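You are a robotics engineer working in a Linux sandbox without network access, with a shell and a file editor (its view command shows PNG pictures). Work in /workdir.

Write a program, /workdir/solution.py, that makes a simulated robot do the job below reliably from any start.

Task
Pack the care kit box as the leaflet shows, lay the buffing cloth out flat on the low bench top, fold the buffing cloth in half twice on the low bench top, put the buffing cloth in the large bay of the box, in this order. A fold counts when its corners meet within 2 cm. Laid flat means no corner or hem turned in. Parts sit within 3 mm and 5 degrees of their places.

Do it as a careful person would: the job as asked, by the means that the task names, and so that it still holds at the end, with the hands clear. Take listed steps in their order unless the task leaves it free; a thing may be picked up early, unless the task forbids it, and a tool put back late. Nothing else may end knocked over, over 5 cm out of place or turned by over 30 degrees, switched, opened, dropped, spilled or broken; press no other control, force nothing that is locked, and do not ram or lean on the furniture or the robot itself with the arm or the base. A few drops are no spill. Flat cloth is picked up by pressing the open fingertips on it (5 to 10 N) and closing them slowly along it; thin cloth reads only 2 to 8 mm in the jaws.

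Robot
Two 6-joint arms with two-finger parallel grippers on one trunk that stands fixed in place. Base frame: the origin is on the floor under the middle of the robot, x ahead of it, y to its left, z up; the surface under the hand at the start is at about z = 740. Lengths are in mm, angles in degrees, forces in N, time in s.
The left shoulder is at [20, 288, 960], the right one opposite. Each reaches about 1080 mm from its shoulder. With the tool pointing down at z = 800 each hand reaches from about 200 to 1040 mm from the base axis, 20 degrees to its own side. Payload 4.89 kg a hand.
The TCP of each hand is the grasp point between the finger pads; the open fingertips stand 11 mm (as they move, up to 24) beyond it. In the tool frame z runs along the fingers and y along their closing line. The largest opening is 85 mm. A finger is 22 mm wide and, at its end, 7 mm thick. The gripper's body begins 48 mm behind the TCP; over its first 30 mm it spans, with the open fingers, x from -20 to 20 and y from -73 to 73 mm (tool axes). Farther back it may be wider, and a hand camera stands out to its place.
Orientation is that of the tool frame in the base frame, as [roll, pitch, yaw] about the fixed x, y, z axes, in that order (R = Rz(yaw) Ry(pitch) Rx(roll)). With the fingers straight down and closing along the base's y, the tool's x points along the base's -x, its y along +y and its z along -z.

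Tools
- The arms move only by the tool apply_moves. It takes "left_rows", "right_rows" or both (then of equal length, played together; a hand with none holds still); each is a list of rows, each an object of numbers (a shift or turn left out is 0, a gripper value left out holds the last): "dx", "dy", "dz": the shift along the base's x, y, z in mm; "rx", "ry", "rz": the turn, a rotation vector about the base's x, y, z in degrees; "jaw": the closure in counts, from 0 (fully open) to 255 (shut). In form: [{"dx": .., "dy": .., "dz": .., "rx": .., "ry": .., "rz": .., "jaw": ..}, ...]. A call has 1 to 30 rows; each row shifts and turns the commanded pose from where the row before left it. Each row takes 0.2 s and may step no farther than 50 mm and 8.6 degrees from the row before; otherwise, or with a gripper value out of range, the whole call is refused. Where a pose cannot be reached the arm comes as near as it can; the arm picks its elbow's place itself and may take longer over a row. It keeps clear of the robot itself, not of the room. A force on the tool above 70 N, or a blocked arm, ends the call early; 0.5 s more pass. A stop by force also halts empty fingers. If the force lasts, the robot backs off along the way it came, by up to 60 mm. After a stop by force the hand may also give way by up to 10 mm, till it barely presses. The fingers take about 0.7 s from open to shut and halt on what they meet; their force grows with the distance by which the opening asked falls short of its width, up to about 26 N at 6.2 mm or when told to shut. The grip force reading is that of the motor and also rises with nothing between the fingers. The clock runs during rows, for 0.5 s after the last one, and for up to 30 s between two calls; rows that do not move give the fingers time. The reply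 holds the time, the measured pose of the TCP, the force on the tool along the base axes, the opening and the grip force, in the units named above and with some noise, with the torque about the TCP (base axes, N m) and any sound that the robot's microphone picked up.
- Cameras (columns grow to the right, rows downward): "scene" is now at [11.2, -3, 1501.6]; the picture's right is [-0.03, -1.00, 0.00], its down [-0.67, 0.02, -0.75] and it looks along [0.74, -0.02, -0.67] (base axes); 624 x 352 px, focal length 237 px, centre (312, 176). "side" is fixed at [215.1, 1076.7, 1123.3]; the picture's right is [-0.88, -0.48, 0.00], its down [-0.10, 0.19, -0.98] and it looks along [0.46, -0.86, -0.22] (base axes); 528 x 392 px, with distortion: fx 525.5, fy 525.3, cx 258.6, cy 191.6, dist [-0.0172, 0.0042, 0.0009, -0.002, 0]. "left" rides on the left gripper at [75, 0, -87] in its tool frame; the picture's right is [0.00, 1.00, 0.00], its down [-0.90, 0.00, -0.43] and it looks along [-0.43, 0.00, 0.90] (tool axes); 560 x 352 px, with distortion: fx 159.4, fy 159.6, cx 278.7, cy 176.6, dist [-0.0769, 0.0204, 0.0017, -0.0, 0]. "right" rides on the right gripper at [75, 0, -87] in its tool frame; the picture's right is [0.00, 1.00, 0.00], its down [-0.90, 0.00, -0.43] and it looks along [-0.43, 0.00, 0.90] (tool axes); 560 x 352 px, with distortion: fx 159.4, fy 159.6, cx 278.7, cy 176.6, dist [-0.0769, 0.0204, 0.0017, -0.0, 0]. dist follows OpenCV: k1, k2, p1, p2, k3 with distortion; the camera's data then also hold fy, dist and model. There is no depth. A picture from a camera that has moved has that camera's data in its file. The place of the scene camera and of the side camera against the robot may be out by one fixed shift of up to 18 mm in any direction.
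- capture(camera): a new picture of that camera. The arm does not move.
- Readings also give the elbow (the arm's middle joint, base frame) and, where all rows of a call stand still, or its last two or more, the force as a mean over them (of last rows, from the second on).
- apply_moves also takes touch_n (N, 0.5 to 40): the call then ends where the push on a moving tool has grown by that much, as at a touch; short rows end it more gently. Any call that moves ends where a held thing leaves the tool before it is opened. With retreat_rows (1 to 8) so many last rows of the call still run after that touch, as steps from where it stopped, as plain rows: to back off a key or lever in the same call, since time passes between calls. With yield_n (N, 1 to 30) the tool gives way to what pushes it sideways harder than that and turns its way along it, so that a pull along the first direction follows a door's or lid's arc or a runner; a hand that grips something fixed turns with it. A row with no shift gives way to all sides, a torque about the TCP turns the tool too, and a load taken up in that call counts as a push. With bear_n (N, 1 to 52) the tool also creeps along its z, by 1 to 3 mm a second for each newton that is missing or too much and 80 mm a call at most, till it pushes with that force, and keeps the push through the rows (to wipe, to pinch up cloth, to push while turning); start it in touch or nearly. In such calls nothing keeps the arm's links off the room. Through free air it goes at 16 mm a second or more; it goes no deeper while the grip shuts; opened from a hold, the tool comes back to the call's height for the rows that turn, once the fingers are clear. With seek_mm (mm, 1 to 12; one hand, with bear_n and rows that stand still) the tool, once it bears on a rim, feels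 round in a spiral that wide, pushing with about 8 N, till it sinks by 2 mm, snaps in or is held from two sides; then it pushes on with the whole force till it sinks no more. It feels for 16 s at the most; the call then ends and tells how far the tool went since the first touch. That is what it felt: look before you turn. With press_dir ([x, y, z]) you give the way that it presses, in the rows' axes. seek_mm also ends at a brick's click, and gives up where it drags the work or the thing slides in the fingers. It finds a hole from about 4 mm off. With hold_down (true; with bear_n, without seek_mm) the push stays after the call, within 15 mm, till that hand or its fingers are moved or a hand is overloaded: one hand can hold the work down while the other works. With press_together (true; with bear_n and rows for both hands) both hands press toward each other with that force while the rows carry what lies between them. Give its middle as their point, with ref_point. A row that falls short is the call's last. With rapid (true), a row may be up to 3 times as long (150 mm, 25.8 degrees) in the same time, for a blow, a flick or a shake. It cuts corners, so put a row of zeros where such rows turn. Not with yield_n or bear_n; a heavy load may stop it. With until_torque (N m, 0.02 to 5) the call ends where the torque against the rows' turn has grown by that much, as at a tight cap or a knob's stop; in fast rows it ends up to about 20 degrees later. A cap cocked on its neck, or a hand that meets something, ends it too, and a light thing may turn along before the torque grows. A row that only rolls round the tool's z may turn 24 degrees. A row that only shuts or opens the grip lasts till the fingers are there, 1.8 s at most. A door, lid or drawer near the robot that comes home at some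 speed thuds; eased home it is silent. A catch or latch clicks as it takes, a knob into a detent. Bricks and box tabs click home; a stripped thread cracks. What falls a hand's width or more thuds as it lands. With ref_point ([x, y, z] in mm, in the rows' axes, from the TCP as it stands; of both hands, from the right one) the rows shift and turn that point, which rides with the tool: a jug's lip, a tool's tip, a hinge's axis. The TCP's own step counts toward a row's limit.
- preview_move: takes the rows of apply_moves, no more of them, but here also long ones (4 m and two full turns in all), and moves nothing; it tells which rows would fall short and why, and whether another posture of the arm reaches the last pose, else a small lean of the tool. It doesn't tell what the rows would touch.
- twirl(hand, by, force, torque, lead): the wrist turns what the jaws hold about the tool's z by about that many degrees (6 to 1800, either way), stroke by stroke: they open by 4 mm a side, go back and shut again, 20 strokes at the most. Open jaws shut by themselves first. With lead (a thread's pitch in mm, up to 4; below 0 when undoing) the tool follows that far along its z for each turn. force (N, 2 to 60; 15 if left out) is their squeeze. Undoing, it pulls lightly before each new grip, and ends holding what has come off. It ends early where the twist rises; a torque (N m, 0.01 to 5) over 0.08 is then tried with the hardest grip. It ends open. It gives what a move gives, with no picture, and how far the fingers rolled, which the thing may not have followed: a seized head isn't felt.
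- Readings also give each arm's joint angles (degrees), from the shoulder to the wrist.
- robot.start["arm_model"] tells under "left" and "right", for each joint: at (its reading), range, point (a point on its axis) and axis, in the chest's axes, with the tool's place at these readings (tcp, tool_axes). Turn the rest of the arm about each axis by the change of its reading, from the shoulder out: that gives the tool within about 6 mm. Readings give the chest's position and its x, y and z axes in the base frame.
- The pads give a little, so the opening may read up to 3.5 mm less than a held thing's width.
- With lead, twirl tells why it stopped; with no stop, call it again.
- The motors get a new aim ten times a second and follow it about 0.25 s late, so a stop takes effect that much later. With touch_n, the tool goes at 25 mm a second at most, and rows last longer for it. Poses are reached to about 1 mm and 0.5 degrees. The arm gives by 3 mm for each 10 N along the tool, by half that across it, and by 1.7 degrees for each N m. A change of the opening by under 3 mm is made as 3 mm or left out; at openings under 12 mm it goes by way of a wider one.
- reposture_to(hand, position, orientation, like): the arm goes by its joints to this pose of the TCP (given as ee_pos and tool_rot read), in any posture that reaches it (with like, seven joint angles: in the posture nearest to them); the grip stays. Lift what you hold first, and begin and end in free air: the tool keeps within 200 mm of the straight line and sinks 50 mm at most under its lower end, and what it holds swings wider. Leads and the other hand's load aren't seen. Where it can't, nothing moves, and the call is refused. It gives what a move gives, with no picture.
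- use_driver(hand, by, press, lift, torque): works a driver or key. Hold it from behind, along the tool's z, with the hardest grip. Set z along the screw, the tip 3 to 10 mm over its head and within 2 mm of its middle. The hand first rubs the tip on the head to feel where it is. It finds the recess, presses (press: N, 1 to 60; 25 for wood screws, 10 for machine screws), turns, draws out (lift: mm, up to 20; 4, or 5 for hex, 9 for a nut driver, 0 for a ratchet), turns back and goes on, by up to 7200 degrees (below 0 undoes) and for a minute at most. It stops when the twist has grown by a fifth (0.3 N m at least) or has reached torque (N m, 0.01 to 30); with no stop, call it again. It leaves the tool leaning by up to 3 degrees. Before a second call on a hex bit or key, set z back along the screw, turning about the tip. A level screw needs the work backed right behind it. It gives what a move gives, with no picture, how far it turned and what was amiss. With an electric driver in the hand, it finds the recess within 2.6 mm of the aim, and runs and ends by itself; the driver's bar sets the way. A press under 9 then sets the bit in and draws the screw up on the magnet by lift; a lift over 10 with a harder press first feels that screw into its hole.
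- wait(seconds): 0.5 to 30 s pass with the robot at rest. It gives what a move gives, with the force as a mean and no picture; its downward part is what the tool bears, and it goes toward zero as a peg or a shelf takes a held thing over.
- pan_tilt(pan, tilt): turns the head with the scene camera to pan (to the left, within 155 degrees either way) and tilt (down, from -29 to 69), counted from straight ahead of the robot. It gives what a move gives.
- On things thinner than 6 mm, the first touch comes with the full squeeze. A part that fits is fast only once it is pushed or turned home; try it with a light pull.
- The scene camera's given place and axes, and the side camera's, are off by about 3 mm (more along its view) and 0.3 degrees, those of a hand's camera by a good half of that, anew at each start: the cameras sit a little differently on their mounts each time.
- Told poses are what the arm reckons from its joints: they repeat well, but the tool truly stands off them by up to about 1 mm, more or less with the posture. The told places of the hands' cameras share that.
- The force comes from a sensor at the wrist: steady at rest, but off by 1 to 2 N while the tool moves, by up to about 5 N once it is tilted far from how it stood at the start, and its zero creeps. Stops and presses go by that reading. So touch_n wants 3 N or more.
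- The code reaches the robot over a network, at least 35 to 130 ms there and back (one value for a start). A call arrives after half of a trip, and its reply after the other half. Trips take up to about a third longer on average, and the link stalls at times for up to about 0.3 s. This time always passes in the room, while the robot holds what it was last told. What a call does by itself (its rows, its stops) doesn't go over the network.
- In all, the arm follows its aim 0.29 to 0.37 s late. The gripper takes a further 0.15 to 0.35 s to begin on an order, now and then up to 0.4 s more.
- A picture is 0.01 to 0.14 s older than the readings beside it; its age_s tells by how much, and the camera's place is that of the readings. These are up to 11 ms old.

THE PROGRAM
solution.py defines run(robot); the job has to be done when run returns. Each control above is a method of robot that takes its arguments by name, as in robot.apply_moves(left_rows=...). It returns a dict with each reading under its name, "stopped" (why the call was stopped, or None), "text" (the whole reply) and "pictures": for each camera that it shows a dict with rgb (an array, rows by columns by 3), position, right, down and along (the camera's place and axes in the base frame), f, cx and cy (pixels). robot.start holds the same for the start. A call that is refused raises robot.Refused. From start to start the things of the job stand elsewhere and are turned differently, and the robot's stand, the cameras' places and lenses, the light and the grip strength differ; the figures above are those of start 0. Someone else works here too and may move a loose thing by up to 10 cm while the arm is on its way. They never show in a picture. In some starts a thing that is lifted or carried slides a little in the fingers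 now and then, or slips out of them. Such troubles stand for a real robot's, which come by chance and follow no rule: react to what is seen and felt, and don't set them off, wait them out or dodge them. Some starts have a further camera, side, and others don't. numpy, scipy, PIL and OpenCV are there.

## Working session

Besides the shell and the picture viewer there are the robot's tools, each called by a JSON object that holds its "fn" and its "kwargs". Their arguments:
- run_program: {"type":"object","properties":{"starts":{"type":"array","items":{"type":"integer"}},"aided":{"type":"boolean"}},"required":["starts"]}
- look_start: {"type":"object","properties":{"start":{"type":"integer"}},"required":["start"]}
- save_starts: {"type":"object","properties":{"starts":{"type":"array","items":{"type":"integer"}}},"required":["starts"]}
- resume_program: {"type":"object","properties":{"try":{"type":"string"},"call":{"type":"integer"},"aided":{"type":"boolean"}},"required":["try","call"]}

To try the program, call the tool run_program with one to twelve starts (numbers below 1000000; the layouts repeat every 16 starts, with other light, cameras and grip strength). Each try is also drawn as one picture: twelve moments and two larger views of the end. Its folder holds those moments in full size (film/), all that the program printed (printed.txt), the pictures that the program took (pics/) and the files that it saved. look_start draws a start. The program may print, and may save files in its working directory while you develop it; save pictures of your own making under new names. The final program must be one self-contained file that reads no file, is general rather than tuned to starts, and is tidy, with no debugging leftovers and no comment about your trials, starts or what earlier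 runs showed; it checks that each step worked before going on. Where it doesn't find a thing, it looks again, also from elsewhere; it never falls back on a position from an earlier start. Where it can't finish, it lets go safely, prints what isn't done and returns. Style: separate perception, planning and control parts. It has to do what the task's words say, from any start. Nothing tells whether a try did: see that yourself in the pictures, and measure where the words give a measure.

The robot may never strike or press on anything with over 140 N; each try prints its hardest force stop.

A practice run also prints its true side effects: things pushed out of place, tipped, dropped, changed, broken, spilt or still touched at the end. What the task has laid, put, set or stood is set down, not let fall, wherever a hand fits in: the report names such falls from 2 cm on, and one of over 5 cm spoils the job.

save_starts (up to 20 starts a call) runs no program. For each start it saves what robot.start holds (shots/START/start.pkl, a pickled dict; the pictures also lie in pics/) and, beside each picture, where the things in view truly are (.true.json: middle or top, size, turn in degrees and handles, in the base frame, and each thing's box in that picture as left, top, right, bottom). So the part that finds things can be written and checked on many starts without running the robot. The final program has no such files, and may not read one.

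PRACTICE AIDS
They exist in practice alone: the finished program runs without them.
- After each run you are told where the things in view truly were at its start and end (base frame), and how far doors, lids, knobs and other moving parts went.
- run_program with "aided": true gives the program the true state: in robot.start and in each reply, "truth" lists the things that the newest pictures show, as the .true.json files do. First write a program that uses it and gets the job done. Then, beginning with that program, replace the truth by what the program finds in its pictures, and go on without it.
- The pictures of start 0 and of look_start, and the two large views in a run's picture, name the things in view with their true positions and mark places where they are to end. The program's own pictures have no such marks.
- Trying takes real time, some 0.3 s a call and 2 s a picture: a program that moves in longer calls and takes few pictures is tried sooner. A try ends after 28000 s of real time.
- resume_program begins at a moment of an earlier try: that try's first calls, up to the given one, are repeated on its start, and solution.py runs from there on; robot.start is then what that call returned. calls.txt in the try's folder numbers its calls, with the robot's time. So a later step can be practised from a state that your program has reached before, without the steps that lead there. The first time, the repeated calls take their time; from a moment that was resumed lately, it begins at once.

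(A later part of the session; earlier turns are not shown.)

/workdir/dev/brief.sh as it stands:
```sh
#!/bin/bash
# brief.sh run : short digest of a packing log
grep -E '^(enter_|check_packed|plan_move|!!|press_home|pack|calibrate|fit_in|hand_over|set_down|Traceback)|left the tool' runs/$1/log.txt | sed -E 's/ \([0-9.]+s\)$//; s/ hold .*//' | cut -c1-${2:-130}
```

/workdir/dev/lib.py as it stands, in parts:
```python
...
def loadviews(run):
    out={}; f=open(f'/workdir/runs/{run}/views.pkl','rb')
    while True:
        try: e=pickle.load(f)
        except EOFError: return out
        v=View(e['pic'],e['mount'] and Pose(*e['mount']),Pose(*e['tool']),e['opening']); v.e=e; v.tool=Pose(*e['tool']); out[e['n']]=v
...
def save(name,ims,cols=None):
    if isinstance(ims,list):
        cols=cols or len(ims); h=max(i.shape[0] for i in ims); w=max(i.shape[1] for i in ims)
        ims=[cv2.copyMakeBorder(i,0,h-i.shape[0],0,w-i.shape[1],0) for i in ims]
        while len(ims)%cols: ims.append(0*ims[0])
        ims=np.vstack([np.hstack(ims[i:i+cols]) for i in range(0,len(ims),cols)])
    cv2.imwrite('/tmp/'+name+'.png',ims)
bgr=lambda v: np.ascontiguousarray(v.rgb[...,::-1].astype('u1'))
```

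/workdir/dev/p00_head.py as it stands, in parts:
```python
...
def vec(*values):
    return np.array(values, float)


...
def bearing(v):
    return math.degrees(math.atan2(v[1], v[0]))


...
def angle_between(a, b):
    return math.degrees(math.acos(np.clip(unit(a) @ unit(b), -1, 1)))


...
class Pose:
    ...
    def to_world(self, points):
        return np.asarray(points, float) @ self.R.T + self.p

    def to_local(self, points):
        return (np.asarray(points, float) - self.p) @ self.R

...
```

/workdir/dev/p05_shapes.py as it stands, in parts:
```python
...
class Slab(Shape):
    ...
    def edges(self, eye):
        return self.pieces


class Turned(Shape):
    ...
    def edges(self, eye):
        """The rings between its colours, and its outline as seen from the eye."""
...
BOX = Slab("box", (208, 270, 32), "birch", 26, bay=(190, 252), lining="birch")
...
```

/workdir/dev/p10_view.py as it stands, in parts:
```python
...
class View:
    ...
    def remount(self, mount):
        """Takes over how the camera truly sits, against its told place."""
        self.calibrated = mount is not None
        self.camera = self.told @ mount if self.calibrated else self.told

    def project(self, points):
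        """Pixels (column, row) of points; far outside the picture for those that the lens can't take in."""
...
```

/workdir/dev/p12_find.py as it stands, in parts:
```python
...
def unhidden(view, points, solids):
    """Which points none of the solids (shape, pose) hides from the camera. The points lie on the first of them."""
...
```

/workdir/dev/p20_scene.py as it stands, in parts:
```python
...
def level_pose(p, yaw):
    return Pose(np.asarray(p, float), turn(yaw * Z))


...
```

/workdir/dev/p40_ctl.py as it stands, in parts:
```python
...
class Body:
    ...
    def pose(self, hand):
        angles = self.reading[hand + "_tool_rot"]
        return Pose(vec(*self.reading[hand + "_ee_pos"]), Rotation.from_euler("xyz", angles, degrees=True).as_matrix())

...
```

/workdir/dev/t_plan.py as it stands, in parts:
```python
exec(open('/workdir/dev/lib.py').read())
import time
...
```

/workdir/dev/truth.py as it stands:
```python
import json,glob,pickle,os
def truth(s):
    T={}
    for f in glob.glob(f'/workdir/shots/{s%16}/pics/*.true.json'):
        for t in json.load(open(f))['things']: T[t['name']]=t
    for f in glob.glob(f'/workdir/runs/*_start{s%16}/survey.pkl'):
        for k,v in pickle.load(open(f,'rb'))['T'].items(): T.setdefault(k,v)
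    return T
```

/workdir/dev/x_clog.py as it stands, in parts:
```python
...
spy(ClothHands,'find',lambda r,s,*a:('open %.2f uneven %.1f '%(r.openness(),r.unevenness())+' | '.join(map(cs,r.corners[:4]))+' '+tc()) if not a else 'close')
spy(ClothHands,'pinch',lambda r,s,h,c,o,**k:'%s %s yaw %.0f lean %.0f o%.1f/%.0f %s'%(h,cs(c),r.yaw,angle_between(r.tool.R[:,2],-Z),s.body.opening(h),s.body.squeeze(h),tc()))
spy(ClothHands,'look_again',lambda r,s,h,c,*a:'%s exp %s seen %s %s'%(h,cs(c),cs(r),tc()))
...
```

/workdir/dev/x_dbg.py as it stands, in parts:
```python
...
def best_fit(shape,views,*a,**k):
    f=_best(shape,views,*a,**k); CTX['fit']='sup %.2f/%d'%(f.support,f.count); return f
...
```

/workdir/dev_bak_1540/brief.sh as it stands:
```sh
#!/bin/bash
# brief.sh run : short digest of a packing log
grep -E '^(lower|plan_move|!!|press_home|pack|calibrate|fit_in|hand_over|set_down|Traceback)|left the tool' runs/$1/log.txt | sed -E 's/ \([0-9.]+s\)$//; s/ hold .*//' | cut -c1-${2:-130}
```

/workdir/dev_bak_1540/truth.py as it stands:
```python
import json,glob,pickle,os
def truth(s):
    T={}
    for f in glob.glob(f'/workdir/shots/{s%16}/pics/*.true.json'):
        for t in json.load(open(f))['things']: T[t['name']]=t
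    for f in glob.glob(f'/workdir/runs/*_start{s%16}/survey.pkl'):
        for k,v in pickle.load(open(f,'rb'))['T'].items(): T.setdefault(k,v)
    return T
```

```bash
cd /workdir; cat /tmp/bench.out; for r in runs/042_*; do echo "== $r"; dev/brief.sh $(basename $r) 110 | grep -v '^calibrate' ; done | head -150
```

```text
031_start1 tin [37, 39, 41, 43, 45] NOT FOUND [863.0, -399.0, 759.0] 90
031_start2 applicator [461, 463] off [-0.6 -0.3  3.1] tilt 0/0 [895.0, -411.0, 776.0]
031_start3 applicator [155, 157] off [0.7 1.6 2.6] tilt 0/0 [909.0, -534.0, 776.0]
031_start9 divider [37, 39, 41, 43, 45] NOT FOUND [697.0, -520.0, 762.0] 0
bad 4 of 105 3.9s each
031_start4 divider [207, 209, 211, 213, 215] off [ 2.6 -1.7 11.9] tilt 43/90 [656.0, -169.0, 744.0]
031_start13 tin [46, 48, 50, 52, 54] NOT FOUND [822.0, -598.0, 769.0] 0
031_start13 divider [46, 48, 50, 52, 54] off [-2.  -0.1  0.8] tilt 11/0 [671.0, -482.0, 765.0]
031_start13 tin [109, 111, 113, 115, 117] off [ 4.5  0.4 -2. ] tilt 19/0 [822.0, -598.0, 769.0]
bad 4 of 110 4.2s each
divider POS [(-1.0, -2.0, 0.0, 0, 5), (2.21, 1.4, 0.76, 96, 2), (2.36, 1.1, 0.92, 119, 2), (2.45, 1.1, 0.95, 124, 2), (2.5, 1.7, 0.84, 173, 5)]
rack POS [(2.41, 1.2, 0.91, 254, 2), (2.52, 1.2, 0.96, 267, 2), (2.54, 1.2, 0.96, 417, 5), (2.64, 1.5, 0.95, 270, 2), (2.67, 1.5, 0.95, 265, 2)]
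bottle POS [(1.98, 0.9, 0.76, 164, 5), (1.98, 1.0, 0.74, 174, 5), (2.0, 1.1, 0.72, 117, 2), (2.06, 0.9, 0.8, 186, 5), (2.07, 1.4, 0.69, 116, 2)]
tin POS [(1.1, 0.2, 0.5, 121, 5), (1.1, 0.8, 0.36, 101, 5), (1.52, 0.1, 0.74, 127, 2), (1.8, 0.7, 0.72, 127, 2), (1.8, 0.8, 0.71, 207, 5)]
applicator POS [(1.84, 0.9, 0.71, 85, 5), (1.89, 1.0, 0.7, 116, 5), (1.95, 1.0, 0.72, 94, 5), (2.15, 1.8, 0.62, 48, 5), (2.19, 1.8, 0.64, 74, 5)]
cork POS [(2.24, 1.3, 0.8, 71, 2), (2.26, 1.1, 0.85, 144, 5), (2.3, 1.2, 0.86, 131, 5), (2.32, 1.5, 0.8, 67, 5), (2.33, 1.5, 0.8, 161, 5)]
== runs/042_start10
plan_move divider fit tool [663.9 -489.0 784.1] z[0.00 -0.00 -1.00] x[-0.01 1.00 -0.00] open 28
enter_box divider True off [0.01 -0.18 -0.18]
fit_in True
press_home divider True [701.8 89.5 758.9] yaw 90.60 tilt 0.0 TRUE [703 90 759] y-90 t0
pack divider DONE t=151
plan_move rack fit tool [734.0 -488.7 791.5] z[-0.00 -0.00 -1.00] x[-0.01 1.00 -0.00] open 72
enter_box rack True off [0.10 -0.06 4.97]
fit_in True
press_home rack True [670.2 89.7 763.8] yaw 90.77 tilt 0.0 TRUE [672 89 764] y91 t0
pack rack DONE t=201
plan_move bottle fit tool [875.4 -377.2 811.5] z[-0.01 -0.01 -1.00] x[-1.00 0.00 0.01] open 56
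enter_well bottle True off [-0.23 0.62 1.17]
fit_in True
press_home bottle True [671.1 20.0 812.9] yaw 90.76 tilt 0.0 TRUE [671 20 813] y6 t0
pack bottle DONE t=246
plan_move tin set tool [934.2 -351.1 790.6] z[0.00 -0.36 -0.93] x[-1.00 -0.00 -0.00] open 60
set_down 
plan_move tin fit tool [691.6 -110.5 788.5] z[0.00 0.00 -1.00] x[-1.00 0.00 -0.00] open 60
enter_well tin True off [-0.67 -0.03 -0.15]
fit_in True
press_home tin True [669.9 70.2 787.8] yaw 90.82 tilt 0.0 TRUE [671 70 788] y138 t0
pack tin DONE t=319
plan_move applicator fit tool [858.5 -516.1 813.3] z[-0.00 0.00 -1.00] x[-1.00 -0.00 0.00] open 46
enter_well applicator True off [0.87 -0.19 3.55]
fit_in True
press_home applicator True [670.4 118.9 795.0] yaw 90.74 tilt 0.0 TRUE [670 119 795] y-89 t0
pack applicator DONE t=359
plan_move cork set tool [981.2 -463.0 769.5] z[0.37 -0.01 -0.93] x[-0.93 0.03 -0.37] open 46
set_down 
plan_move cork fit tool [669.4 -109.1 795.6] z[-0.00 0.00 -1.00] x[-1.00 -0.00 0.00] open 46
enter_well cork True off [0.07 0.36 -0.98]
fit_in True
press_home cork True [669.9 161.5 795.5] yaw 90.77 tilt 0.0 TRUE [670 162 795] y136 t180
pack cork DONE t=437
check_packed 6
pack_box t=443
!! next_cloth_step FAILED the cloth does not lie neatly in the bay
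!! slide FAILED the left hand did not get to its place
!! turn_over FAILED the left hand did not get to its place
!! slide FAILED the left hand did not get to its place
!! turn_over FAILED the left hand did not get to its place
!! slide FAILED the left hand did not get to its place
!! turn_over FAILED the left hand did not get to its place
!! slide FAILED the left hand did not get to its place
!! turn_over FAILED the left hand did not get to its place
!! slide FAILED the left hand did not get to its place
!! turn_over FAILED the left hand did not get to its place
!! slide FAILED a hand was stopped on its way
!! turn_over FAILED a hand was stopped on its way
!! slide FAILED the left hand did not get to its place
!! turn_over FAILED the left hand did not get to its place
!! slide FAILED the left hand did not get to its place
!! turn_over FAILED the left hand did not get to its place
!! slide FAILED the left hand did not get to its place
!! turn_over FAILED the left hand did not get to its place
!! slide FAILED the left hand did not get to its place
!! turn_over FAILED the left hand did not get to its place
!! slide FAILED a hand was stopped on its way
!! turn_over FAILED a hand was stopped on its way
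!! slide FAILED the left hand did not get to its place
!! turn_over FAILED the left hand did not get to its place
!! slide FAILED the left hand did not get to its place
!! turn_over FAILED the left hand did not get to its place
!! trail FAILED the cloth slipped from the fingers
!! spread FAILED the cloth is not laid out flat (the left hand did not get to its place)
!! next_cloth_step FAILED the cloth is not laid out flat (the left hand did not get to its place)
!! slide FAILED the left hand did not get to its place
!! turn_over FAILED the left hand did not get to its place
!! slide FAILED a hand was stopped on its way
!! turn_over FAILED a hand was stopped on its way
!! slide FAILED the left hand did not get to its place
!! turn_over FAILED the left hand did not get to its place
!! slide FAILED a hand was stopped on its way
!! turn_over FAILED a hand was stopped on its way
!! slide FAILED the left hand did not get to its place
!! turn_over FAILED the left hand did not get to its place
!! slide FAILED the left hand did not get to its place
!! turn_over FAILED the left hand did not get to its place
!! slide FAILED the left hand did not get to its place
!! turn_over FAILED the left hand did not get to its place
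!! slide FAILED the left hand did not get to its place
!! turn_over FAILED the left hand did not get to its place
!! slide FAILED the left hand did not get to its place
!! turn_over FAILED the left hand did not get to its place
!! slide FAILED a hand was stopped on its way
!! turn_over FAILED a hand was stopped on its way
!! slide FAILED the left hand did not get to its place
!! turn_over FAILED the left hand did not get to its place
!! slide FAILED the left hand did not get to its place
!! turn_over FAILED the left hand did not get to its place
!! slide FAILED the left hand did not get to its place
!! turn_over FAILED the left hand did not get to its place
!! slide FAILED the left hand did not get to its place
!! turn_over FAILED the left hand did not get to its place
!! spread FAILED the cloth is not laid out flat (the left hand did not get to its place)
!! next_cloth_step FAILED the cloth is not laid out flat (the left hand did not get to its place)
!! slide FAILED the left hand did not get to its place
!! turn_over FAILED the left hand did not get to its place
!! trail FAILED the cloth slipped from the fingers
!! slide FAILED the left hand did not get to its place
!! turn_over FAILED the left hand did not get to its place
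!! slide FAILED the left hand did not get to its place
!! turn_over FAILED the left hand did not get to its place
!! slide FAILED the left hand did not get to its place
!! turn_over FAILED the left hand did not get to its place
!! slide FAILED a hand was stopped on its way
!! turn_over FAILED a hand was stopped on its way
!! slide FAILED the left hand did not get to its place
!! turn_over FAILED the left hand did not get to its place
!! slide FAILED the left hand did not get to its place
!! turn_over FAILED the left hand did not get to its place
!! slide FAILED the left hand did not get to its place
!! turn_over FAILED the left hand did not get to its place
!! trail FAILED the cloth slipped from the fingers
!! slide FAILED a hand was stopped on its way
!! turn_over FAILED a hand was stopped on its way
!! slide FAILED the left hand did not get to its place
!! turn_over FAILED the left hand did not get to its place
!! slide FAILED the left hand did not get to its place
!! turn_over FAILED the left hand did not get to its place
!! slide FAILED the left hand did not get to its place
!! turn_over FAILED the left hand did not get to its place
!! trail FAILED the cloth slipped from the fingers
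!! slide FAILED a hand was stopped on its way
!! turn_over FAILED a hand was stopped on its way
!! slide FAILED a hand was stopped on its way
!! turn_over FAILED a hand was stopped on its way
!! spread FAILED the cloth is not laid out flat (a hand was stopped on its way)
!! next_cloth_step FAILED the cloth is not laid out flat (a hand was stopped on its way)
!! work_cloth FAILED the cloth would not lie as it should
== runs/042_start11
!! get_ready FAILED the box can't be made out
== runs/042_start6
plan_move divider set tool [666.0 -455.2 783.1] z[0.01 -0.41 -0.91] x[-0.02 0.91 -0.41] open 16
set_down 
plan_move divider fit tool [750.3 -110.4 771.6] z[-0.00 -0.00 -1.00] x[-1.00 -0.01 0.00] open 28
enter_box divider True off [-0.37 -0.56 -0.36]
fit_in True
press_home divider True [700.9 91.7 758.9] yaw 90.44 tilt 0.0 TRUE [702 92 759] y-90 t0
pack divider DONE t=178
plan_move rack fit tool [713.7 -567.8 791.3] z[0.00 0.00 -1.00] x[-0.00 1.00 0.00] open 72
enter_box rack True off [0.68 -0.33 0.65]
fit_in True
press_home rack True [670.2 92.2 764.0] yaw 90.44 tilt 0.0 TRUE [671 92 764] y90 t0
pack rack DONE t=229
plan_move bottle fit tool [936.9 -547.4 812.6] z[-0.00 0.00 -1.00] x[-1.00 -0.00 0.00] open 56
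   . 129 257.9 r[868.0 -397.2 887.9] o0.0/25 F[0.1 -0.6 -0.7] T[0.08 0.01 0.01]  stopped in row 9 (right hand)
!! fit_in FAILED a hand was stopped on its way
plan_move bottle fit tool [894.8 -453.0 811.8] z[0.00 -0.00 -1.00] x[-1.00 0.00 -0.00] open 56
```

```bash
cd /workdir; grep -v '^   \. ' runs/042_start11/log.txt | cut -c1-200 | head -70
```

```text
   view 3 left [780 131 1079]
   view 5 left [740 1 1079]
refit_box True sup 0.99/428 [784.8 -11.5 754.9] yaw 19.72 tilt 0.1 TRUE [786 -10 756] y20 t0 (0.3s)
   view 7 left [764 -47 976]
   view 9 left [785 -10 976]
   view 11 left [784 49 976]
   view 13 left [784 -11 976]
refit_box True sup 1.00/316 [784.7 -11.1 755.0] yaw 19.81 tilt 0.0 TRUE [786 -10 756] y20 t0 (0.3s)
refit_box True sup 1.00/600 [786.1 -9.8 756.0] yaw 19.59 tilt 0.0 TRUE [786 -10 756] y20 t0 (0.5s)
calibrate left True [0.5 2.1 -0.2][0.04 0.02 0.24] front 610.25 (2.1s)
   view 15 left [787 -8 1027]
refit_box True sup 0.99/171 [786.4 -10.0 755.9] yaw 19.56 tilt 0.0 TRUE [786 -10 756] y20 t0 (0.1s)
   view 25 left [770 92 1027]
refit_box True sup 1.00/203 [770.3 90.0 755.8] yaw 90.19 tilt 0.0 TRUE [770 90 756] y90 t0 (0.1s)
slide_box  (0.5s)
   view 28 right [770 91 1027]
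refit_box True sup 0.99/180 [772.5 88.0 754.1] yaw 90.18 tilt 0.0 TRUE [770 90 756] y90 t0 (0.1s)
   view 30 right [773 39 977]
   view 32 right [772 89 976]
   view 34 right [753 133 976]
   view 36 right [772 89 977]
refit_box True sup 1.00/260 [772.6 89.7 754.8] yaw 90.07 tilt 0.0 TRUE [770 90 756] y90 t0 (0.2s)
calibrate right False None front 610.25 (1.6s)
   view 38 right [773 90 1028]
refit_box True sup 0.94/171 [770.2 90.1 753.9] yaw 90.20 tilt 0.0 TRUE [770 90 756] y90 t0 (0.1s)
   view 40 right [772 41 976]
   view 42 right [770 90 978]
   view 44 right [750 134 978]
   view 46 right [770 91 978]
refit_box True sup 0.99/258 [772.6 89.6 755.0] yaw 90.07 tilt 0.0 TRUE [770 90 756] y90 t0 (0.2s)
calibrate right False None front 610.25 (1.7s)
   view 48 right [772 89 1028]
refit_box True sup 0.93/167 [770.0 90.1 753.8] yaw 90.19 tilt 0.0 TRUE [770 90 756] y90 t0 (0.2s)
   view 50 right [769 41 977]
   view 52 right [769 90 978]
   view 54 right [751 134 978]
   view 56 right [770 91 978]
refit_box True sup 1.00/260 [772.5 89.5 754.9] yaw 90.13 tilt 0.0 TRUE [770 90 756] y90 t0 (0.2s)
calibrate right False None front 610.25 (1.6s)
!! get_ready FAILED the box can't be made out
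```

```bash
cd /workdir; head -130 runs/042_start7/log.txt | tail -85 | cut -c1-210
```

```text
refit_box True sup 0.70/363 [770.3 95.8 756.2] yaw 90.89 tilt 0.0 TRUE [770 92 756] y90 t0 (0.4s)
calibrate right True [-1.8 -0.4 1.5][-0.14 1.06 -0.78] front 610.25 (2.2s)
   . 37 64.3 r[720.4 -54.3 942.6] o85.1/0 F[0.8 -0.2 -0.1]  
   view 38 right [721 -129 1028]
   . 39 66.5 r[720.2 -304.9 942.5] o85.1/0 F[0.5 -0.1 0.0]  
   view 40 right [722 -379 1028]
   . 41 68.7 r[720.4 -544.8 942.5] o85.1/0 F[-0.1 0.6 0.1]  
   view 42 right [722 -619 1028]
   . 43 70.5 r[860.2 -544.2 942.6] o85.1/0 F[0.5 -0.3 0.1]  
   view 44 right [862 -618 1029]
   . 45 72.7 r[860.3 -304.4 942.2] o85.1/0 F[0.0 -0.7 0.2]  
   view 46 right [862 -379 1028]
refit_part rack [38, 40, 42, 44, 46] col 1.82 sup 0.65/258 [741.9 -520.6 768.7] yaw -78.99 tilt 0.4 TRUE [747 -521 767] y-80 t0 (3.0s)
refit_part bottle [38, 40, 42, 44, 46] col 1.19 sup 0.72/105 [828.7 -577.3 793.8] yaw 0.00 tilt 0.1 TRUE [833 -581 794] y79 t0 (2.5s)
refit_part tin [38, 40, 42, 44, 46] col 1.75 sup 0.60/193 [823.9 -446.5 768.5] yaw 0.00 tilt 0.4 TRUE [829 -450 769] y158 t0 (4.0s)
refit_part divider [38, 40, 42, 44, 46] col 1.50 sup 0.58/132 [642.8 -460.7 766.9] yaw 78.86 tilt 0.2 TRUE [647 -459 762] y79 t0 (2.7s)
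refit_part applicator [38, 40, 42, 44, 46] col 1.01 sup 0.58/69 [910.3 -377.2 756.6] yaw -84.05 tilt 90.1 TRUE [916 -381 754] y3 t95 (1.5s)
refit_part cork [38, 40, 42, 44, 46] col 1.55 sup 0.74/76 [939.3 -531.4 771.6] yaw -0.00 tilt 0.2 TRUE [941 -538 776] y-114 t0 (1.8s)
get_ready t=73 (36.6s)
   . 47 103.5 r[711.7 -399.0 889.3] o85.1/0 F[0.6 0.2 -0.6]  
   view 48 right [713 -473 975]
   . 49 105.5 r[574.4 -371.6 888.9] o85.1/0 F[0.5 0.0 -0.6]  
   view 50 right [576 -446 975]
refit_part divider [48, 50] col 1.72 sup 0.97/126 [642.6 -458.4 762.4] yaw 79.77 tilt 0.2 TRUE [647 -459 762] y79 t0 (1.3s)
locate  (2.8s)
plan_move divider fit tool [642.6 -458.5 781.4] z[-0.00 0.00 -1.00] x[-0.18 -0.98 -0.00] open 28 hold [0.0 0.0 18.9] goal [702.3 94.7 759.2] yaw -89.11 tilt 0.0 (0.1s)
   . 51 110.1 r[642.7 -458.0 899.4] o28.9/0 F[-0.2 0.5 -0.1]  
   . 52 111.4 r[642.5 -458.3 846.0] o28.9/0 F[-0.3 -0.2 -0.1]  
   view 53 right [631 -532 931]
   . 54 112.7 r[642.7 -458.3 811.3] o28.9/0 F[-0.1 -0.1 0.4]  
   . 55 114.8 r[642.4 -458.2 781.2] o28.9/0 F[0.6 -0.8 0.2] {'touch_n': 6} 
   . 56 116.3 r[642.4 -458.2 781.1] o8.1/37 F[0.5 -0.9 0.5]  
take [0.32 0.00 18.52][0.27 -0.27 0.25] (0.2s)
   . 57 117.4 r[642.3 -458.3 795.5] o8.1/37 F[0.0 -0.5 -0.5]  
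   . 58 123.8 r[702.0 94.0 827.7] o8.1/37 F[0.7 -0.7 -0.5]  
   view 59 right [697 168 914]
check_hold [-0.54 0.39 18.52][0.27 -0.27 -0.12] sup 0.61/17 (0.1s)
refit_box True sup 0.75/103 [775.5 95.1 756.0] yaw 91.17 tilt 0.0 TRUE [770 92 756] y90 t0 (0.1s)
sight seat [707.6 93.8 759.0] yaw 91.17 tilt 0.0 rel [-0.08 5.09 50.15] 0.15 (0.2s)
   view 60 right [697 168 914]
check_hold [-0.56 0.81 18.52][0.31 -0.27 -0.62] sup 0.71/20 (0.1s)
refit_box True sup 0.74/102 [775.5 95.1 756.0] yaw 91.17 tilt 0.0 TRUE [770 92 756] y90 t0 (0.1s)
sight seat [707.5 93.7 759.0] yaw 91.17 tilt 0.0 rel [-0.06 4.63 50.15] 0.65 (0.2s)
   . 61 125.6 r[707.0 93.4 807.5] o8.1/37 F[0.4 0.0 -0.1]  
   view 62 right [703 168 894]
check_hold [-0.52 1.07 18.52][0.37 -0.28 -0.92] sup 0.93/26 (0.1s)
refit_box True sup 0.76/94 [776.1 95.2 756.0] yaw 91.19 tilt 0.0 TRUE [770 92 756] y90 t0 (0.1s)
sight seat [708.2 93.7 759.0] yaw 91.19 tilt 0.0 rel [-0.74 0.03 30.01] 0.53 (0.2s)
   . 63 126.9 r[707.1 94.3 808.7] o8.1/37 F[0.6 -0.2 -0.1]  
   view 64 right [703 169 895]
check_hold [-0.28 1.20 18.52][0.43 -0.28 -1.07] sup 0.93/26 (0.1s)
refit_box True sup 0.76/97 [776.1 95.2 756.0] yaw 91.19 tilt 0.0 TRUE [770 92 756] y90 t0 (0.1s)
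sight seat [708.1 93.8 759.0] yaw 91.19 tilt 0.0 rel [0.26 -0.40 31.18] -0.02 (0.2s)
   . 65 128.5 r[707.0 94.4 803.9] o8.1/37 F[-0.3 -0.6 0.1] T[0.06 -0.04 0.01] {'touch_n': 3} stopped in row 3 (right hand): the force on the tool changed by as much as was asked; the 
   . 66 131.4 r[707.3 94.4 803.8] o8.1/37 F[1.2 0.4 2.7]  
   . 67 134.3 r[707.3 94.3 803.8] o8.1/37 F[0.0 -1.0 6.5]  
   . 68 135.4 r[707.2 94.3 803.8] o8.1/37 F[0.5 -0.1 0.6] T[0.03 0.01 0.00] {'touch_n': 6} stopped in row 3 (right hand): the force on the tool changed by as much as was asked; the 
enter_box divider False off [0.26 -0.50 26.28] (0.0s)
   . 69 136.5 r[707.1 94.3 808.4] o8.1/37 F[0.3 -0.6 -0.6]  
   view 70 right [703 169 894]
check_hold [-0.45 1.44 18.52][0.47 -0.28 -1.12] sup 0.86/24 (0.1s)
refit_box True sup 0.76/97 [776.3 95.2 756.0] yaw 91.20 tilt 0.0 TRUE [770 92 756] y90 t0 (0.1s)
sight seat [708.3 93.8 759.0] yaw 91.20 tilt 0.0 rel [0.15 -0.42 30.93] 0.01 (0.2s)
   . 71 138.1 r[707.1 94.4 803.9] o8.1/37 F[-0.1 -0.3 -0.3] T[0.05 0.02 0.01] {'touch_n': 3} stopped in row 3 (right hand): the force on the tool changed by as much as was asked; the 
   . 72 141.0 r[707.9 93.8 803.9] o8.1/37 F[0.2 -1.3 2.2]  
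   . 73 143.9 r[707.2 94.3 803.9] o8.1/37 F[-0.8 -0.6 5.9]  
   . 74 145.0 r[707.2 94.4 803.9] o8.1/37 F[0.2 -0.2 1.2] T[0.01 0.01 -0.01] {'touch_n': 6} stopped in row 3 (right hand): the force on the tool changed by as much as was asked; the 
enter_box divider False off [0.22 -0.52 26.43] (0.0s)
   . 75 146.1 r[707.1 94.5 807.6] o8.1/37 F[0.3 0.4 -0.9]  
   view 76 right [704 169 894]
check_hold [-0.48 1.70 18.52][0.51 -0.28 -1.16] sup 0.86/24 (0.1s)
refit_box True sup 0.76/96 [776.6 95.2 756.0] yaw 91.19 tilt 0.0 TRUE [770 92 756] y90 t0 (0.1s)
sight seat [708.6 93.8 759.0] yaw 91.19 tilt 0.0 rel [0.34 -0.42 30.12] 0.06 (0.2s)
   . 77 147.4 r[706.2 94.6 808.9] o8.1/36 F[-0.3 -0.2 -1.4]  
   view 78 right [702 169 895]
check_hold [-0.57 1.29 18.51][0.55 -0.27 -1.19] sup 0.84/27 (0.1s)
refit_box True sup 0.76/96 [776.0 95.1 756.0] yaw 91.21 tilt 0.0 TRUE [770 92 756] y90 t0 (0.1s)
sight seat [708.0 93.7 759.0] yaw 91.21 tilt 0.0 rel [0.44 0.27 31.41] 0.08 (0.2s)
   . 79 149.1 r[705.9 94.3 804.0] o8.1/37 F[0.2 -0.6 -0.1] T[0.10 0.01 0.00] {'touch_n': 3} stopped in row 3 (right hand): the force on the tool changed by as much as was asked; the 
   . 80 151.9 r[705.9 93.9 804.0] o8.1/37 F[1.5 -0.3 1.9]  
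   . 81 154.8 r[705.7 93.9 803.9] o8.1/37 F[-0.7 -0.9 7.0]  
   . 82 155.9 r[705.6 94.0 804.0] o8.1/37 F[0.6 0.0 0.3] T[0.02 0.05 0.00] {'touch_n': 6} stopped in row 2 (right hand): the force on the tool changed by as much as was asked; the 
enter_box divider False off [-0.17 0.88 26.51] (0.0s)
   . 83 157.0 r[705.8 93.6 807.9] o8.1/37 F[0.3 0.0 -0.5]  
fit_in False (1.6s)
```

```bash
cd /workdir; cat dev/p14_fit.py dev/p10_view.py; cat dev/lib.py; grep -h '^calibrate' runs/0{3,4}*/log.txt | cut -c1-90 | tail -42; grep -B1 '^calibrate' runs/042_*/log.txt | cut -c1-150
```

```text
# ======================================================================================
# Perception: fitting a rigid thing's edges to the pictures
# ======================================================================================
@dataclass
class Fit:
    pose: Pose
    support: float      # share of the edges in view that the pictures bear out
    count: int          # pieces of edge that they bear out
    change: np.ndarray  # from the guess


def edge_offsets(view, pixels, normals, reach):
    """For pieces of edge: how far along its normal the picture's edge lies (pixels), and how strong that is."""
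    steps = np.arange(-reach - 3, reach + 3.1, 0.5)
    lines = pixels[:, :, None] + steps[:, None] * normals[:, None, None]
    profile = view.sample(view.rgb, lines.reshape(-1, len(steps), 2)).reshape(*lines.shape[:3], 3).mean(axis=1)
    slope = ndimage.gaussian_filter1d(profile, 1.2, axis=1, order=1) * 2
    grey = slope.mean(axis=-1)
    strength = np.sqrt(grey ** 2 + 2 * ((slope - grey[..., None]) ** 2).sum(axis=-1))
    left, middle, right = strength[:, :-2], strength[:, 1:-1], strength[:, 2:]
    peaks = (middle > left) & (middle >= right) & (np.abs(steps[1:-1]) <= reach)
    merit = np.where(peaks, np.sqrt(middle) * np.exp(-(steps[1:-1] / reach) ** 2), 0)
    best = np.arange(len(pixels)), merit.argmax(axis=1)
    between = 0.5 * (left[best] - right[best]) / np.minimum(left[best] - 2 * middle[best] + right[best], -1e-6)
    return steps[1:-1][best[1]] + 0.5 * np.clip(between, -1, 1), np.where(merit[best] > 0, middle[best], 0)


def edge_equations(view, shape, pose, others, reach):
    """Offsets of the thing's edges in a view, their weights, and how they change with a small shift and turn of it."""
    pieces = pose.to_world(shape.edges(pose.to_local(view.camera.p)))
    pieces = pieces[view.sees(pieces).all(axis=1)]
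    pieces = pieces[unhidden(view, pieces[:, 1], [(shape, pose), *others])]
    pixels = view.project(pieces)
    along = pixels[:, 2] - pixels[:, 0]
    length = np.linalg.norm(along, axis=1)
    usable = (length > 1.0) & ((pixels[:, 1] > 4) & (pixels[:, 1] < view.size - 5)).all(axis=1)
    if not usable.any():
        return np.zeros(0), np.zeros(0), np.zeros((0, 2, 3))
    points, pixels, normals = pieces[usable, 1], pixels[usable], (along[usable] / length[usable, None])[:, ::-1] * (1, -1)
    offsets, strength = edge_offsets(view, pixels, normals, reach)
    rate = ((view.project(points[:, None] + 0.1 * np.eye(3)) - pixels[:, 1:2]) * normals[:, None]).sum(axis=-1) / 0.1
    return offsets, strength ** 2 / (strength ** 2 + 16), np.stack([rate, np.radians(np.cross(points - pose.p, rate))], axis=1)


def fit_edges(shape, views, guess, slack, others=(), axes=np.eye(3), start=np.zeros(6)):
    """Moves a guessed pose till the thing's edges lie on those in the views.
    Slack tells how far off the guess may be, in mm along and degrees about the axes."""
    change, prior = np.array(start, float), vec(*slack) ** -2.0
    changed = lambda: Pose(guess.p + axes @ change[:3], turn(axes @ change[3:]) @ guess.R)
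    for reach in (4, 3, 2.5, 2, 1.5, 1.5, 1.5):
        offsets, weights, rates = map(np.concatenate, zip(*(edge_equations(v, shape, changed(), others, reach) for v in views)))
        rates, step = (rates @ axes).reshape(-1, 6), np.zeros(6)
        for _ in range(4):
            weighted = rates.T * weights / (1 + ((offsets - rates @ step) / (0.3 * reach)) ** 2) ** 2 / 0.5 ** 2
            step = np.linalg.solve(weighted @ rates + np.diag(prior), weighted @ offsets - prior * change)
        change += step
    borne = (np.abs(offsets) < 0.7) & (weights > 0.4)
    return Fit(changed(), float(borne.sum() / max(len(borne), 1)), int(borne.sum()), change)


def best_fit(shape, views, guess, slack, others=(), axes=np.eye(3)):
    """Like fit_edges, but also begun to either side of the best fit so far, along or about each axis with much slack."""
    best = fit_edges(shape, views, guess, slack, others, axes)
    for jump in np.diag(slack)[vec(*slack) >= 3]:
        fits = [fit_edges(shape, views, guess, slack, others, axes, best.change + sign * jump) for sign in (1, -1)]
        best = max(best, *fits, key=lambda fit: fit.count * fit.support)
    return best


def fit_mount(views, guess):
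    """How a hand's camera sits against its told place, from several views of the empty box; None if they don't show it."""
    rim = BOX.pieces[BOX.pieces[:, 1, 2] > 0, 1]
    sightings = []
    for view in views:
        fit = best_fit(BOX, [view], guess, (5, 5, 4, 0.5, 0.5, 2))
        points = rim[view.sees(fit.pose.to_world(rim))]
        if fit.support > 0.7 and fit.count > 80:
            sightings.append((view, points, view.project(fit.pose.to_world(points))))
    if len(sightings) < 3:
        return None

    def errors(change):
        box = Pose(guess.p + at_height(change[6:8], 0), turn(change[8] * Z) @ guess.R)
        for view, _, _ in sightings:
            view.remount(Pose(change[:3], turn(change[3:6])))
        misses = [(view.project(box.to_world(points)) - pixels).ravel() for view, points, pixels in sightings]
        return np.concatenate(misses + [change[:6] / (2, 2, 3, 0.3, 0.3, 0.3)])

    change = optimize.least_squares(errors, np.zeros(9), loss="soft_l1").x
    return Pose(change[:3], turn(change[3:6])) if np.median(np.abs(errors(change))) < 0.5 else None


# ======================================================================================
# Perception: pictures
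# ======================================================================================
def bench_grid(region, step, z=BENCH_Z):
    """Level points, in rows along x and columns along y, over a region (its low and its high corner)."""
    xs, ys = (np.arange(low, high - 1e-6, step) + step / 2 for low, high in zip(*region))
    return np.stack(np.meshgrid(xs, ys, [z], indexing="ij"), axis=-1)[:, :, 0]


class View:
    """A picture with its camera. A hand's camera also knows which pixels its own gripper hides."""

    def __init__(self, picture, mount=None, tool=None, opening=0.0):
        self.rgb = np.asarray(picture["rgb"], np.float32)
        self.focal = vec(picture["f"], picture.get("fy", picture["f"]))
        self.centre = vec(picture["cx"], picture["cy"])
        self.lens = vec(*picture.get("dist", np.zeros(5)))
        axes = np.column_stack([picture["right"], picture["down"], picture["along"]])
        self.told = Pose(vec(*picture["position"]), Rotation.from_matrix(axes).as_matrix())
        self.remount(mount)
        self.size = np.array(self.rgb.shape[1::-1])
        self.clear = np.ones(self.rgb.shape[:2], bool) if tool is None else self._beside_gripper(tool, opening)
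        self.cache = {}

    def remount(self, mount):
        """Takes over how the camera truly sits, against its told place."""
        self.calibrated = mount is not None
        self.camera = self.told @ mount if self.calibrated else self.told

    def project(self, points):
        """Pixels (column, row) of points; far outside the picture for those that the lens can't take in."""
        local = self.camera.to_local(points)
        x, y = (local[..., i] / np.maximum(local[..., 2], 1e-3) for i in (0, 1))
        x, y = np.clip(x, -3, 3), np.clip(y, -3, 3)
        k1, k2, p1, p2, k3 = self.lens
        r2 = x * x + y * y
        gain = 1 + r2 * (k1 + r2 * (k2 + r2 * k3))
        bent = np.stack([x * gain + 2 * p1 * x * y + p2 * (r2 + 2 * x * x), y * gain + p1 * (r2 + 2 * y * y) + 2 * p2 * x * y], axis=-1)
        return np.where((r2 < 4.5)[..., None], bent * self.focal + self.centre, -1e3)

    def rays(self, pixels):
        pixels = np.asarray(pixels, float)
        matrix = np.array([[self.focal[0], 0, self.centre[0]], [0, self.focal[1], self.centre[1]], [0, 0, 1]])
        flat = cv2.undistortPointsIter(pixels.reshape(-1, 1, 2), matrix, self.lens, None, None, (cv2.TERM_CRITERIA_COUNT, 20, 0))
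        return (np.c_[flat[:, 0], np.ones(len(flat))] @ self.camera.R.T).reshape(*pixels.shape[:-1], 3)

    def on_level(self, pixels, z):
        rays = self.rays(pixels)
        return self.camera.p + rays * (z - self.camera.p[2]) / np.minimum(rays[..., 2:], -1e-3)

    def _beside_gripper(self, tool, opening):
        grid = np.stack(np.meshgrid(np.arange(0, self.size[0], 4), np.arange(0, self.size[1], 4)), axis=-1) + 1.5
        eye, rays = tool.to_local(self.camera.p), self.rays(grid) @ tool.R
        hidden = np.zeros(grid.shape[:2], bool)
        for x in (38, 28, 20, 14, 10, 5, 0, -5, -10):
            points = eye + rays * (x - eye[0]) / np.minimum(rays[..., :1], -1e-3)
            hidden |= gripper_distance(points, opening, with_camera=False) < 2.5
        return cv2.resize(hidden.astype(np.uint8), tuple(self.size), interpolation=cv2.INTER_NEAREST) == 0

    def lookup(self, image, pixels, outside=0):
        """The image's values at the nearest pixels."""
        nearest = np.rint(pixels).astype(int)
        inside = ((nearest >= 0) & (nearest < self.size)).all(axis=-1)
        column, row = np.moveaxis(np.clip(nearest, 0, self.size - 1), -1, 0)
        return np.where(inside.reshape(inside.shape + (1,) * (image.ndim - 2)), image[row, column], outside)

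    def sample(self, image, pixels):
        """The image's values between the pixels, for a two-dimensional array of them."""
        return cv2.remap(image, pixels.astype(np.float32), None, cv2.INTER_CUBIC, borderMode=cv2.BORDER_REPLICATE)

    def sees(self, points):
        return self.lookup(self.clear, self.project(points), False)

    def white(self):
        """The colour of the bench top, which is the commonest light colour at its level."""
        grid = bench_grid(((680, -800), (1100, 420)), 8)
        grid = grid[self.sees(grid)]
        colours = self.lookup(self.rgb, self.project(grid)) if len(grid) > 50 else self.rgb[self.clear]
        light = colours.min(axis=1)
        low, high = np.percentile(light, (60, 90))
        return np.median(colours[(light >= low) & (light <= high)], axis=0)

    def tones(self):
        """Each pixel's colour against the bench's: lightness, redness and blueness, as logarithms."""
        red, green, blue = np.moveaxis(np.log(cv2.GaussianBlur(self.rgb, (0, 0), 0.6) / self.white + 0.08), -1, 0)
        return np.stack([(red + green + blue) / 3, red - green, blue - green], axis=-1).astype(np.float32)
import glob,pickle,sys,os,json
sys.path.insert(0,'/workdir/dev')
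for f in sorted(glob.glob('/workdir/dev/p[0-9]*.py')): exec(compile(open(f).read(),f,'exec'),globals())
from top import grid
from truth import truth
NAMES={'box divider':DIVIDER,'well rack':RACK,'board oil bottle':BOTTLE,'beeswax tin':TIN,'wax applicator':APPLICATOR,'sanding cork':CORK,'care kit box':BOX,'care kit job board':BOARD}
def rpose(r,h): return Pose(vec(*r[h+'_ee_pos']),Rotation.from_euler('xyz',r[h+'_tool_rot'],degrees=True).as_matrix())
def mkview(e,mount=None):
    h=e.get('cam','right'); return View(e['pic'],mount,rpose(e['reading'],h),e['reading'][h+'_opening'])
def tpose(t):
    c=vec(*t['centre'])
    if 'job board' in t['name']: c[2]=744.5
    return Pose(c,turn(t['yaw']*Z)@turn(-t['tilt']*X))
def survey(s):
    d=pickle.load(open(f'/workdir/runs/008_start{s}/survey.pkl','rb')); return d['D'],d['T']
SV=(1,2,3,4,5,8,10,11)
def crop(v,c,r=40,k=4,draw=()):
    u=np.rint(v.project(c)).astype(int); im=cv2.copyMakeBorder(v.rgb[...,::-1].astype('u1'),2*r,2*r,2*r,2*r,0); u=np.clip(u,-r,v.size+r-1)
    im=cv2.resize(im[u[1]+r:u[1]+3*r,u[0]+r:u[0]+3*r],None,fx=k,fy=k,interpolation=cv2.INTER_CUBIC)
    for pts,col in draw:
        for q in np.reshape(pts,(-1,2)): cv2.circle(im,tuple(np.rint(((q-u+r+.5)*k-.5)*8).astype(int).tolist()),6,col,-1,cv2.LINE_AA,3)
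    return im
def loadviews(run):
    out={}; f=open(f'/workdir/runs/{run}/views.pkl','rb')
    while True:
        try: e=pickle.load(f)
        except EOFError: return out
        v=View(e['pic'],e['mount'] and Pose(*e['mount']),Pose(*e['tool']),e['opening']); v.e=e; v.tool=Pose(*e['tool']); out[e['n']]=v
SHAPES={s.name:s for s in (DIVIDER,RACK,BOTTLE,TIN,APPLICATOR,CORK,BOX,BOARD)}
def scene_of(v):
    sc=Scene(); sc.front=v.e['front']; sc.places={SHAPES[k]:Pose(*p) for k,p in v.e['places'].items()}; sc.packed=[SHAPES[k] for k in v.e['packed']]; return sc
def save(name,ims,cols=None):
    if isinstance(ims,list):
        cols=cols or len(ims); h=max(i.shape[0] for i in ims); w=max(i.shape[1] for i in ims)
        ims=[cv2.copyMakeBorder(i,0,h-i.shape[0],0,w-i.shape[1],0) for i in ims]
        while len(ims)%cols: ims.append(0*ims[0])
        ims=np.vstack([np.hstack(ims[i:i+cols]) for i in range(0,len(ims),cols)])
    cv2.imwrite('/tmp/'+name+'.png',ims)
bgr=lambda v: np.ascontiguousarray(v.rgb[...,::-1].astype('u1'))
calibrate right True [-0.8 -0.1 -1.6][0.12 0.16 -0.15] front 611.25 (1.4s)
calibrate left True [0.7 1.2 -4.7][-0.14 0.15 -0.17] front 658.25 (1.8s)
calibrate right True [0.4 0.9 -0.1][0.02 0.26 -0.12] front 659.75 (1.5s)
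calibrate left True [1.7 0.5 -1.5][-0.28 0.03 0.12] front 610.25 (1.6s)
calibrate right False None front 610.25 (1.1s)
calibrate left True [0.5 1.3 -2.3][-0.15 -0.15 0.11] front 611.25 (2.1s)
calibrate right False None front 611.25 (1.6s)
calibrate left True [0.5 1.3 -2.3][-0.15 -0.11 0.06] front 611.25 (2.0s)
calibrate left True [0.7 1.3 -2.4][-0.17 -0.14 0.04] front 611.25 (2.1s)
calibrate right True [1.1 1.3 1.3][-0.12 0.37 -0.27] front 610.25 (2.0s)
calibrate left True [0.5 2.2 -0.1][0.07 0.06 0.19] front 610.25 (2.0s)
calibrate right True [-0.9 0.1 -1.6][0.16 0.19 -0.21] front 611.25 (2.1s)
calibrate left True [0.8 1.2 -4.8][-0.14 0.12 -0.18] front 658.25 (2.4s)
calibrate right True [0.6 1.1 0.0][0.04 0.25 -0.12] front 659.75 (2.2s)
calibrate left True [2.2 0.4 -1.6][-0.28 -0.05 0.08] front 610.25 (2.0s)
calibrate right True [-2.0 -0.4 2.5][-0.07 0.15 -0.32] front 608.75 (2.2s)
calibrate left True [0.3 2.4 0.3][-0.26 -0.14 -0.32] front 611.25 (2.0s)
calibrate right True [-1.2 1.5 0.1][-0.07 0.14 0.03] front 611.25 (2.0s)
calibrate left True [0.3 2.2 -0.2][0.07 0.08 0.22] front 610.25 (2.0s)
calibrate right True [-0.9 -1.7 -1.8][-0.21 -0.16 0.09] front 611.25 (2.0s)
calibrate left True [0.4 1.2 -4.7][-0.13 0.19 -0.15] front 658.25 (2.2s)
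calibrate right True [0.8 0.9 -0.1][-0.02 0.20 -0.12] front 659.75 (2.2s)
calibrate left True [-0.5 2.7 -3.3][-0.23 -0.06 0.15] front 609.25 (1.8s)
calibrate right True [0.2 -1.9 -2.1][-0.18 -0.04 0.32] front 609.25 (2.0s)
calibrate left True [0.1 2.2 0.3][-0.28 -0.08 -0.32] front 611.25 (1.9s)
calibrate right True [-1.0 1.5 0.0][-0.07 0.13 0.00] front 611.25 (2.1s)
calibrate left True [-0.4 2.6 -5.5][-0.10 0.09 -0.04] front 608.75 (1.9s)
calibrate right True [-1.5 1.2 -1.1][-0.14 0.03 0.02] front 610.25 (2.1s)
calibrate left True [0.7 1.1 -4.9][-0.18 0.15 -0.14] front 657.75 (2.2s)
calibrate right True [1.5 0.4 0.2][-0.07 -0.02 -0.01] front 660.25 (2.2s)
calibrate left True [0.3 1.2 -2.3][-0.14 -0.00 -0.07] front 610.75 (1.9s)
calibrate right True [1.8 0.4 -2.0][-0.10 0.38 -0.01] front 610.25 (2.0s)
calibrate left True [-0.1 2.7 -5.3][-0.07 0.03 -0.06] front 608.75 (2.2s)
calibrate right True [-0.9 1.3 -0.8][-0.13 -0.02 -0.10] front 610.25 (2.1s)
calibrate left True [0.5 2.1 -0.2][0.04 0.02 0.24] front 610.25 (2.1s)
calibrate right False None front 610.25 (1.6s)
calibrate right False None front 610.25 (1.7s)
calibrate right False None front 610.25 (1.6s)
calibrate left True [-0.5 2.6 -3.2][-0.24 -0.11 0.25] front 609.25 (2.0s)
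calibrate right True [0.2 -1.5 -2.2][-0.08 0.10 -0.09] front 609.75 (2.3s)
calibrate left True [2.2 0.4 -1.7][-0.29 0.28 -0.51] front 610.25 (2.1s)
calibrate right True [-1.8 -0.4 1.5][-0.14 1.06 -0.78] front 610.25 (2.2s)
runs/042_start10/log.txt-refit_box True sup 0.94/535 [817.4 85.0 755.9] yaw -76.09 tilt 0.0 TRUE [818 86 756] y104 t0 (0.5s)
runs/042_start10/log.txt:calibrate left True [-0.1 2.7 -5.3][-0.07 0.03 -0.06] front 608.75 (2.2s)
--
runs/042_start10/log.txt-refit_box True sup 0.98/515 [769.8 90.2 756.0] yaw 90.50 tilt 0.0 TRUE [771 90 756] y90 t0 (0.4s)
runs/042_start10/log.txt:calibrate right True [-0.9 1.3 -0.8][-0.13 -0.02 -0.10] front 610.25 (2.1s)
--
runs/042_start11/log.txt-refit_box True sup 1.00/600 [786.1 -9.8 756.0] yaw 19.59 tilt 0.0 TRUE [786 -10 756] y20 t0 (0.5s)
runs/042_start11/log.txt:calibrate left True [0.5 2.1 -0.2][0.04 0.02 0.24] front 610.25 (2.1s)
--
runs/042_start11/log.txt-refit_box True sup 1.00/260 [772.6 89.7 754.8] yaw 90.07 tilt 0.0 TRUE [770 90 756] y90 t0 (0.2s)
runs/042_start11/log.txt:calibrate right False None front 610.25 (1.6s)
--
runs/042_start11/log.txt-refit_box True sup 0.99/258 [772.6 89.6 755.0] yaw 90.07 tilt 0.0 TRUE [770 90 756] y90 t0 (0.2s)
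runs/042_start11/log.txt:calibrate right False None front 610.25 (1.7s)
--
runs/042_start11/log.txt-refit_box True sup 1.00/260 [772.5 89.5 754.9] yaw 90.13 tilt 0.0 TRUE [770 90 756] y90 t0 (0.2s)
runs/042_start11/log.txt:calibrate right False None front 610.25 (1.6s)
--
runs/042_start6/log.txt-refit_box True sup 1.00/597 [781.1 23.5 756.0] yaw 12.31 tilt 0.0 TRUE [782 24 756] y12 t0 (0.4s)
runs/042_start6/log.txt:calibrate left True [-0.5 2.6 -3.2][-0.24 -0.11 0.25] front 609.25 (2.0s)
--
runs/042_start6/log.txt-refit_box True sup 0.90/476 [768.8 91.9 756.0] yaw 90.50 tilt 0.0 TRUE [769 92 756] y90 t0 (0.4s)
runs/042_start6/log.txt:calibrate right True [0.2 -1.5 -2.2][-0.08 0.10 -0.09] front 609.75 (2.3s)
--
runs/042_start7/log.txt-refit_box True sup 1.00/618 [770.4 127.0 756.1] yaw -7.67 tilt 0.0 TRUE [771 127 756] y-8 t0 (0.4s)
runs/042_start7/log.txt:calibrate left True [2.2 0.4 -1.7][-0.29 0.28 -0.51] front 610.25 (2.1s)
--
runs/042_start7/log.txt-refit_box True sup 0.70/363 [770.3 95.8 756.2] yaw 90.89 tilt 0.0 TRUE [770 92 756] y90 t0 (0.4s)
runs/042_start7/log.txt:calibrate right True [-1.8 -0.4 1.5][-0.14 1.06 -0.78] front 610.25 (2.2s)
```

```bash
cd /workdir; cat > /tmp/t.py <<'E'
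exec(open('/workdir/dev/lib.py').read())
rr=lambda v,n=1:'['+' '.join('%.*f'%(n,x) for x in v)+']'
import re
ims=[]
for run in sys.argv[1:]:
    V=loadviews(run); ns=[n for n in V if V[n].e['hand']=='right'][1:5]
    T=V[ns[0]].e['truth']['care kit box']; g=level_pose(vec(*T['centre']),T['yaw']); print(run,T['centre'],T['yaw'])
    for n in ns:
        v=V[n]; v.remount(None)
        f=best_fit(BOX,[v],g,(5,5,4,.5,.5,2)); print(n,rr(v.camera.p),'yaw %.0f'%bearing(-v.tool.R[:,0]),'lean %.0f'%angle_between(v.tool.R[:,2],-Z),rr(f.change,2),'%.2f/%d'%(f.support,f.count),'age',v.e['pic'].get('age_s'))
        im=cv2.resize(bgr(v),None,fx=1.4,fy=1.4,interpolation=cv2.INTER_CUBIC)
        pts=f.pose.to_world(BOX.edges(f.pose.to_local(v.camera.p)))[:,1]; pts=pts[unhidden(v,pts,[(BOX,f.pose)])]
        for q in v.project(pts): cv2.circle(im,tuple(np.rint(((q+.5)*1.4-.5)*8).astype(int).tolist()),6,(0,0,255),-1,cv2.LINE_AA,3)
        ims.append(im[:,170:620])
save('o',ims,4)
E
python3 /tmp/t.py 042_start7 042_start11; cp /tmp/t.py dev/t_cal0.py
```

```text
042_start7 [770.0, 92.0, 756.0] 90.0
30 [769.2 45.7 976.7] yaw -60 lean 0 [-0.20 3.83 2.12 0.11 0.08 -0.12] 0.95/125 age 0.12
32 [769.0 95.3 977.1] yaw -15 lean 10 [-2.60 4.08 2.54 -0.07 0.10 -0.18] 0.99/129 age 0.091
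34 [749.3 139.9 977.0] yaw -17 lean 20 [-3.49 3.76 2.19 0.00 0.20 -0.17] 1.00/126 age 0.122
36 [768.4 96.2 976.4] yaw 90 lean 10 [-0.06 4.26 -5.00 0.02 -0.12 -0.21] 0.94/124 age 0.1
042_start11 [770.0, 90.0, 756.0] 90.0
30 [772.7 38.6 977.2] yaw -60 lean 0 [2.73 -1.56 -1.99 -0.14 -0.21 0.20] 0.94/125 age 0.072
32 [772.3 89.3 976.5] yaw -16 lean 10 [2.52 -0.23 -1.09 -0.21 -0.03 0.04] 0.99/131 age 0.076
34 [753.4 133.0 975.9] yaw -16 lean 20 [2.68 -0.25 -1.27 -0.13 0.02 0.07] 1.00/129 age 0.066
36 [771.7 89.2 976.7] yaw 91 lean 10 [4.97 4.06 -8.54 -0.02 -0.22 0.08] 0.88/120 age 0.076
```

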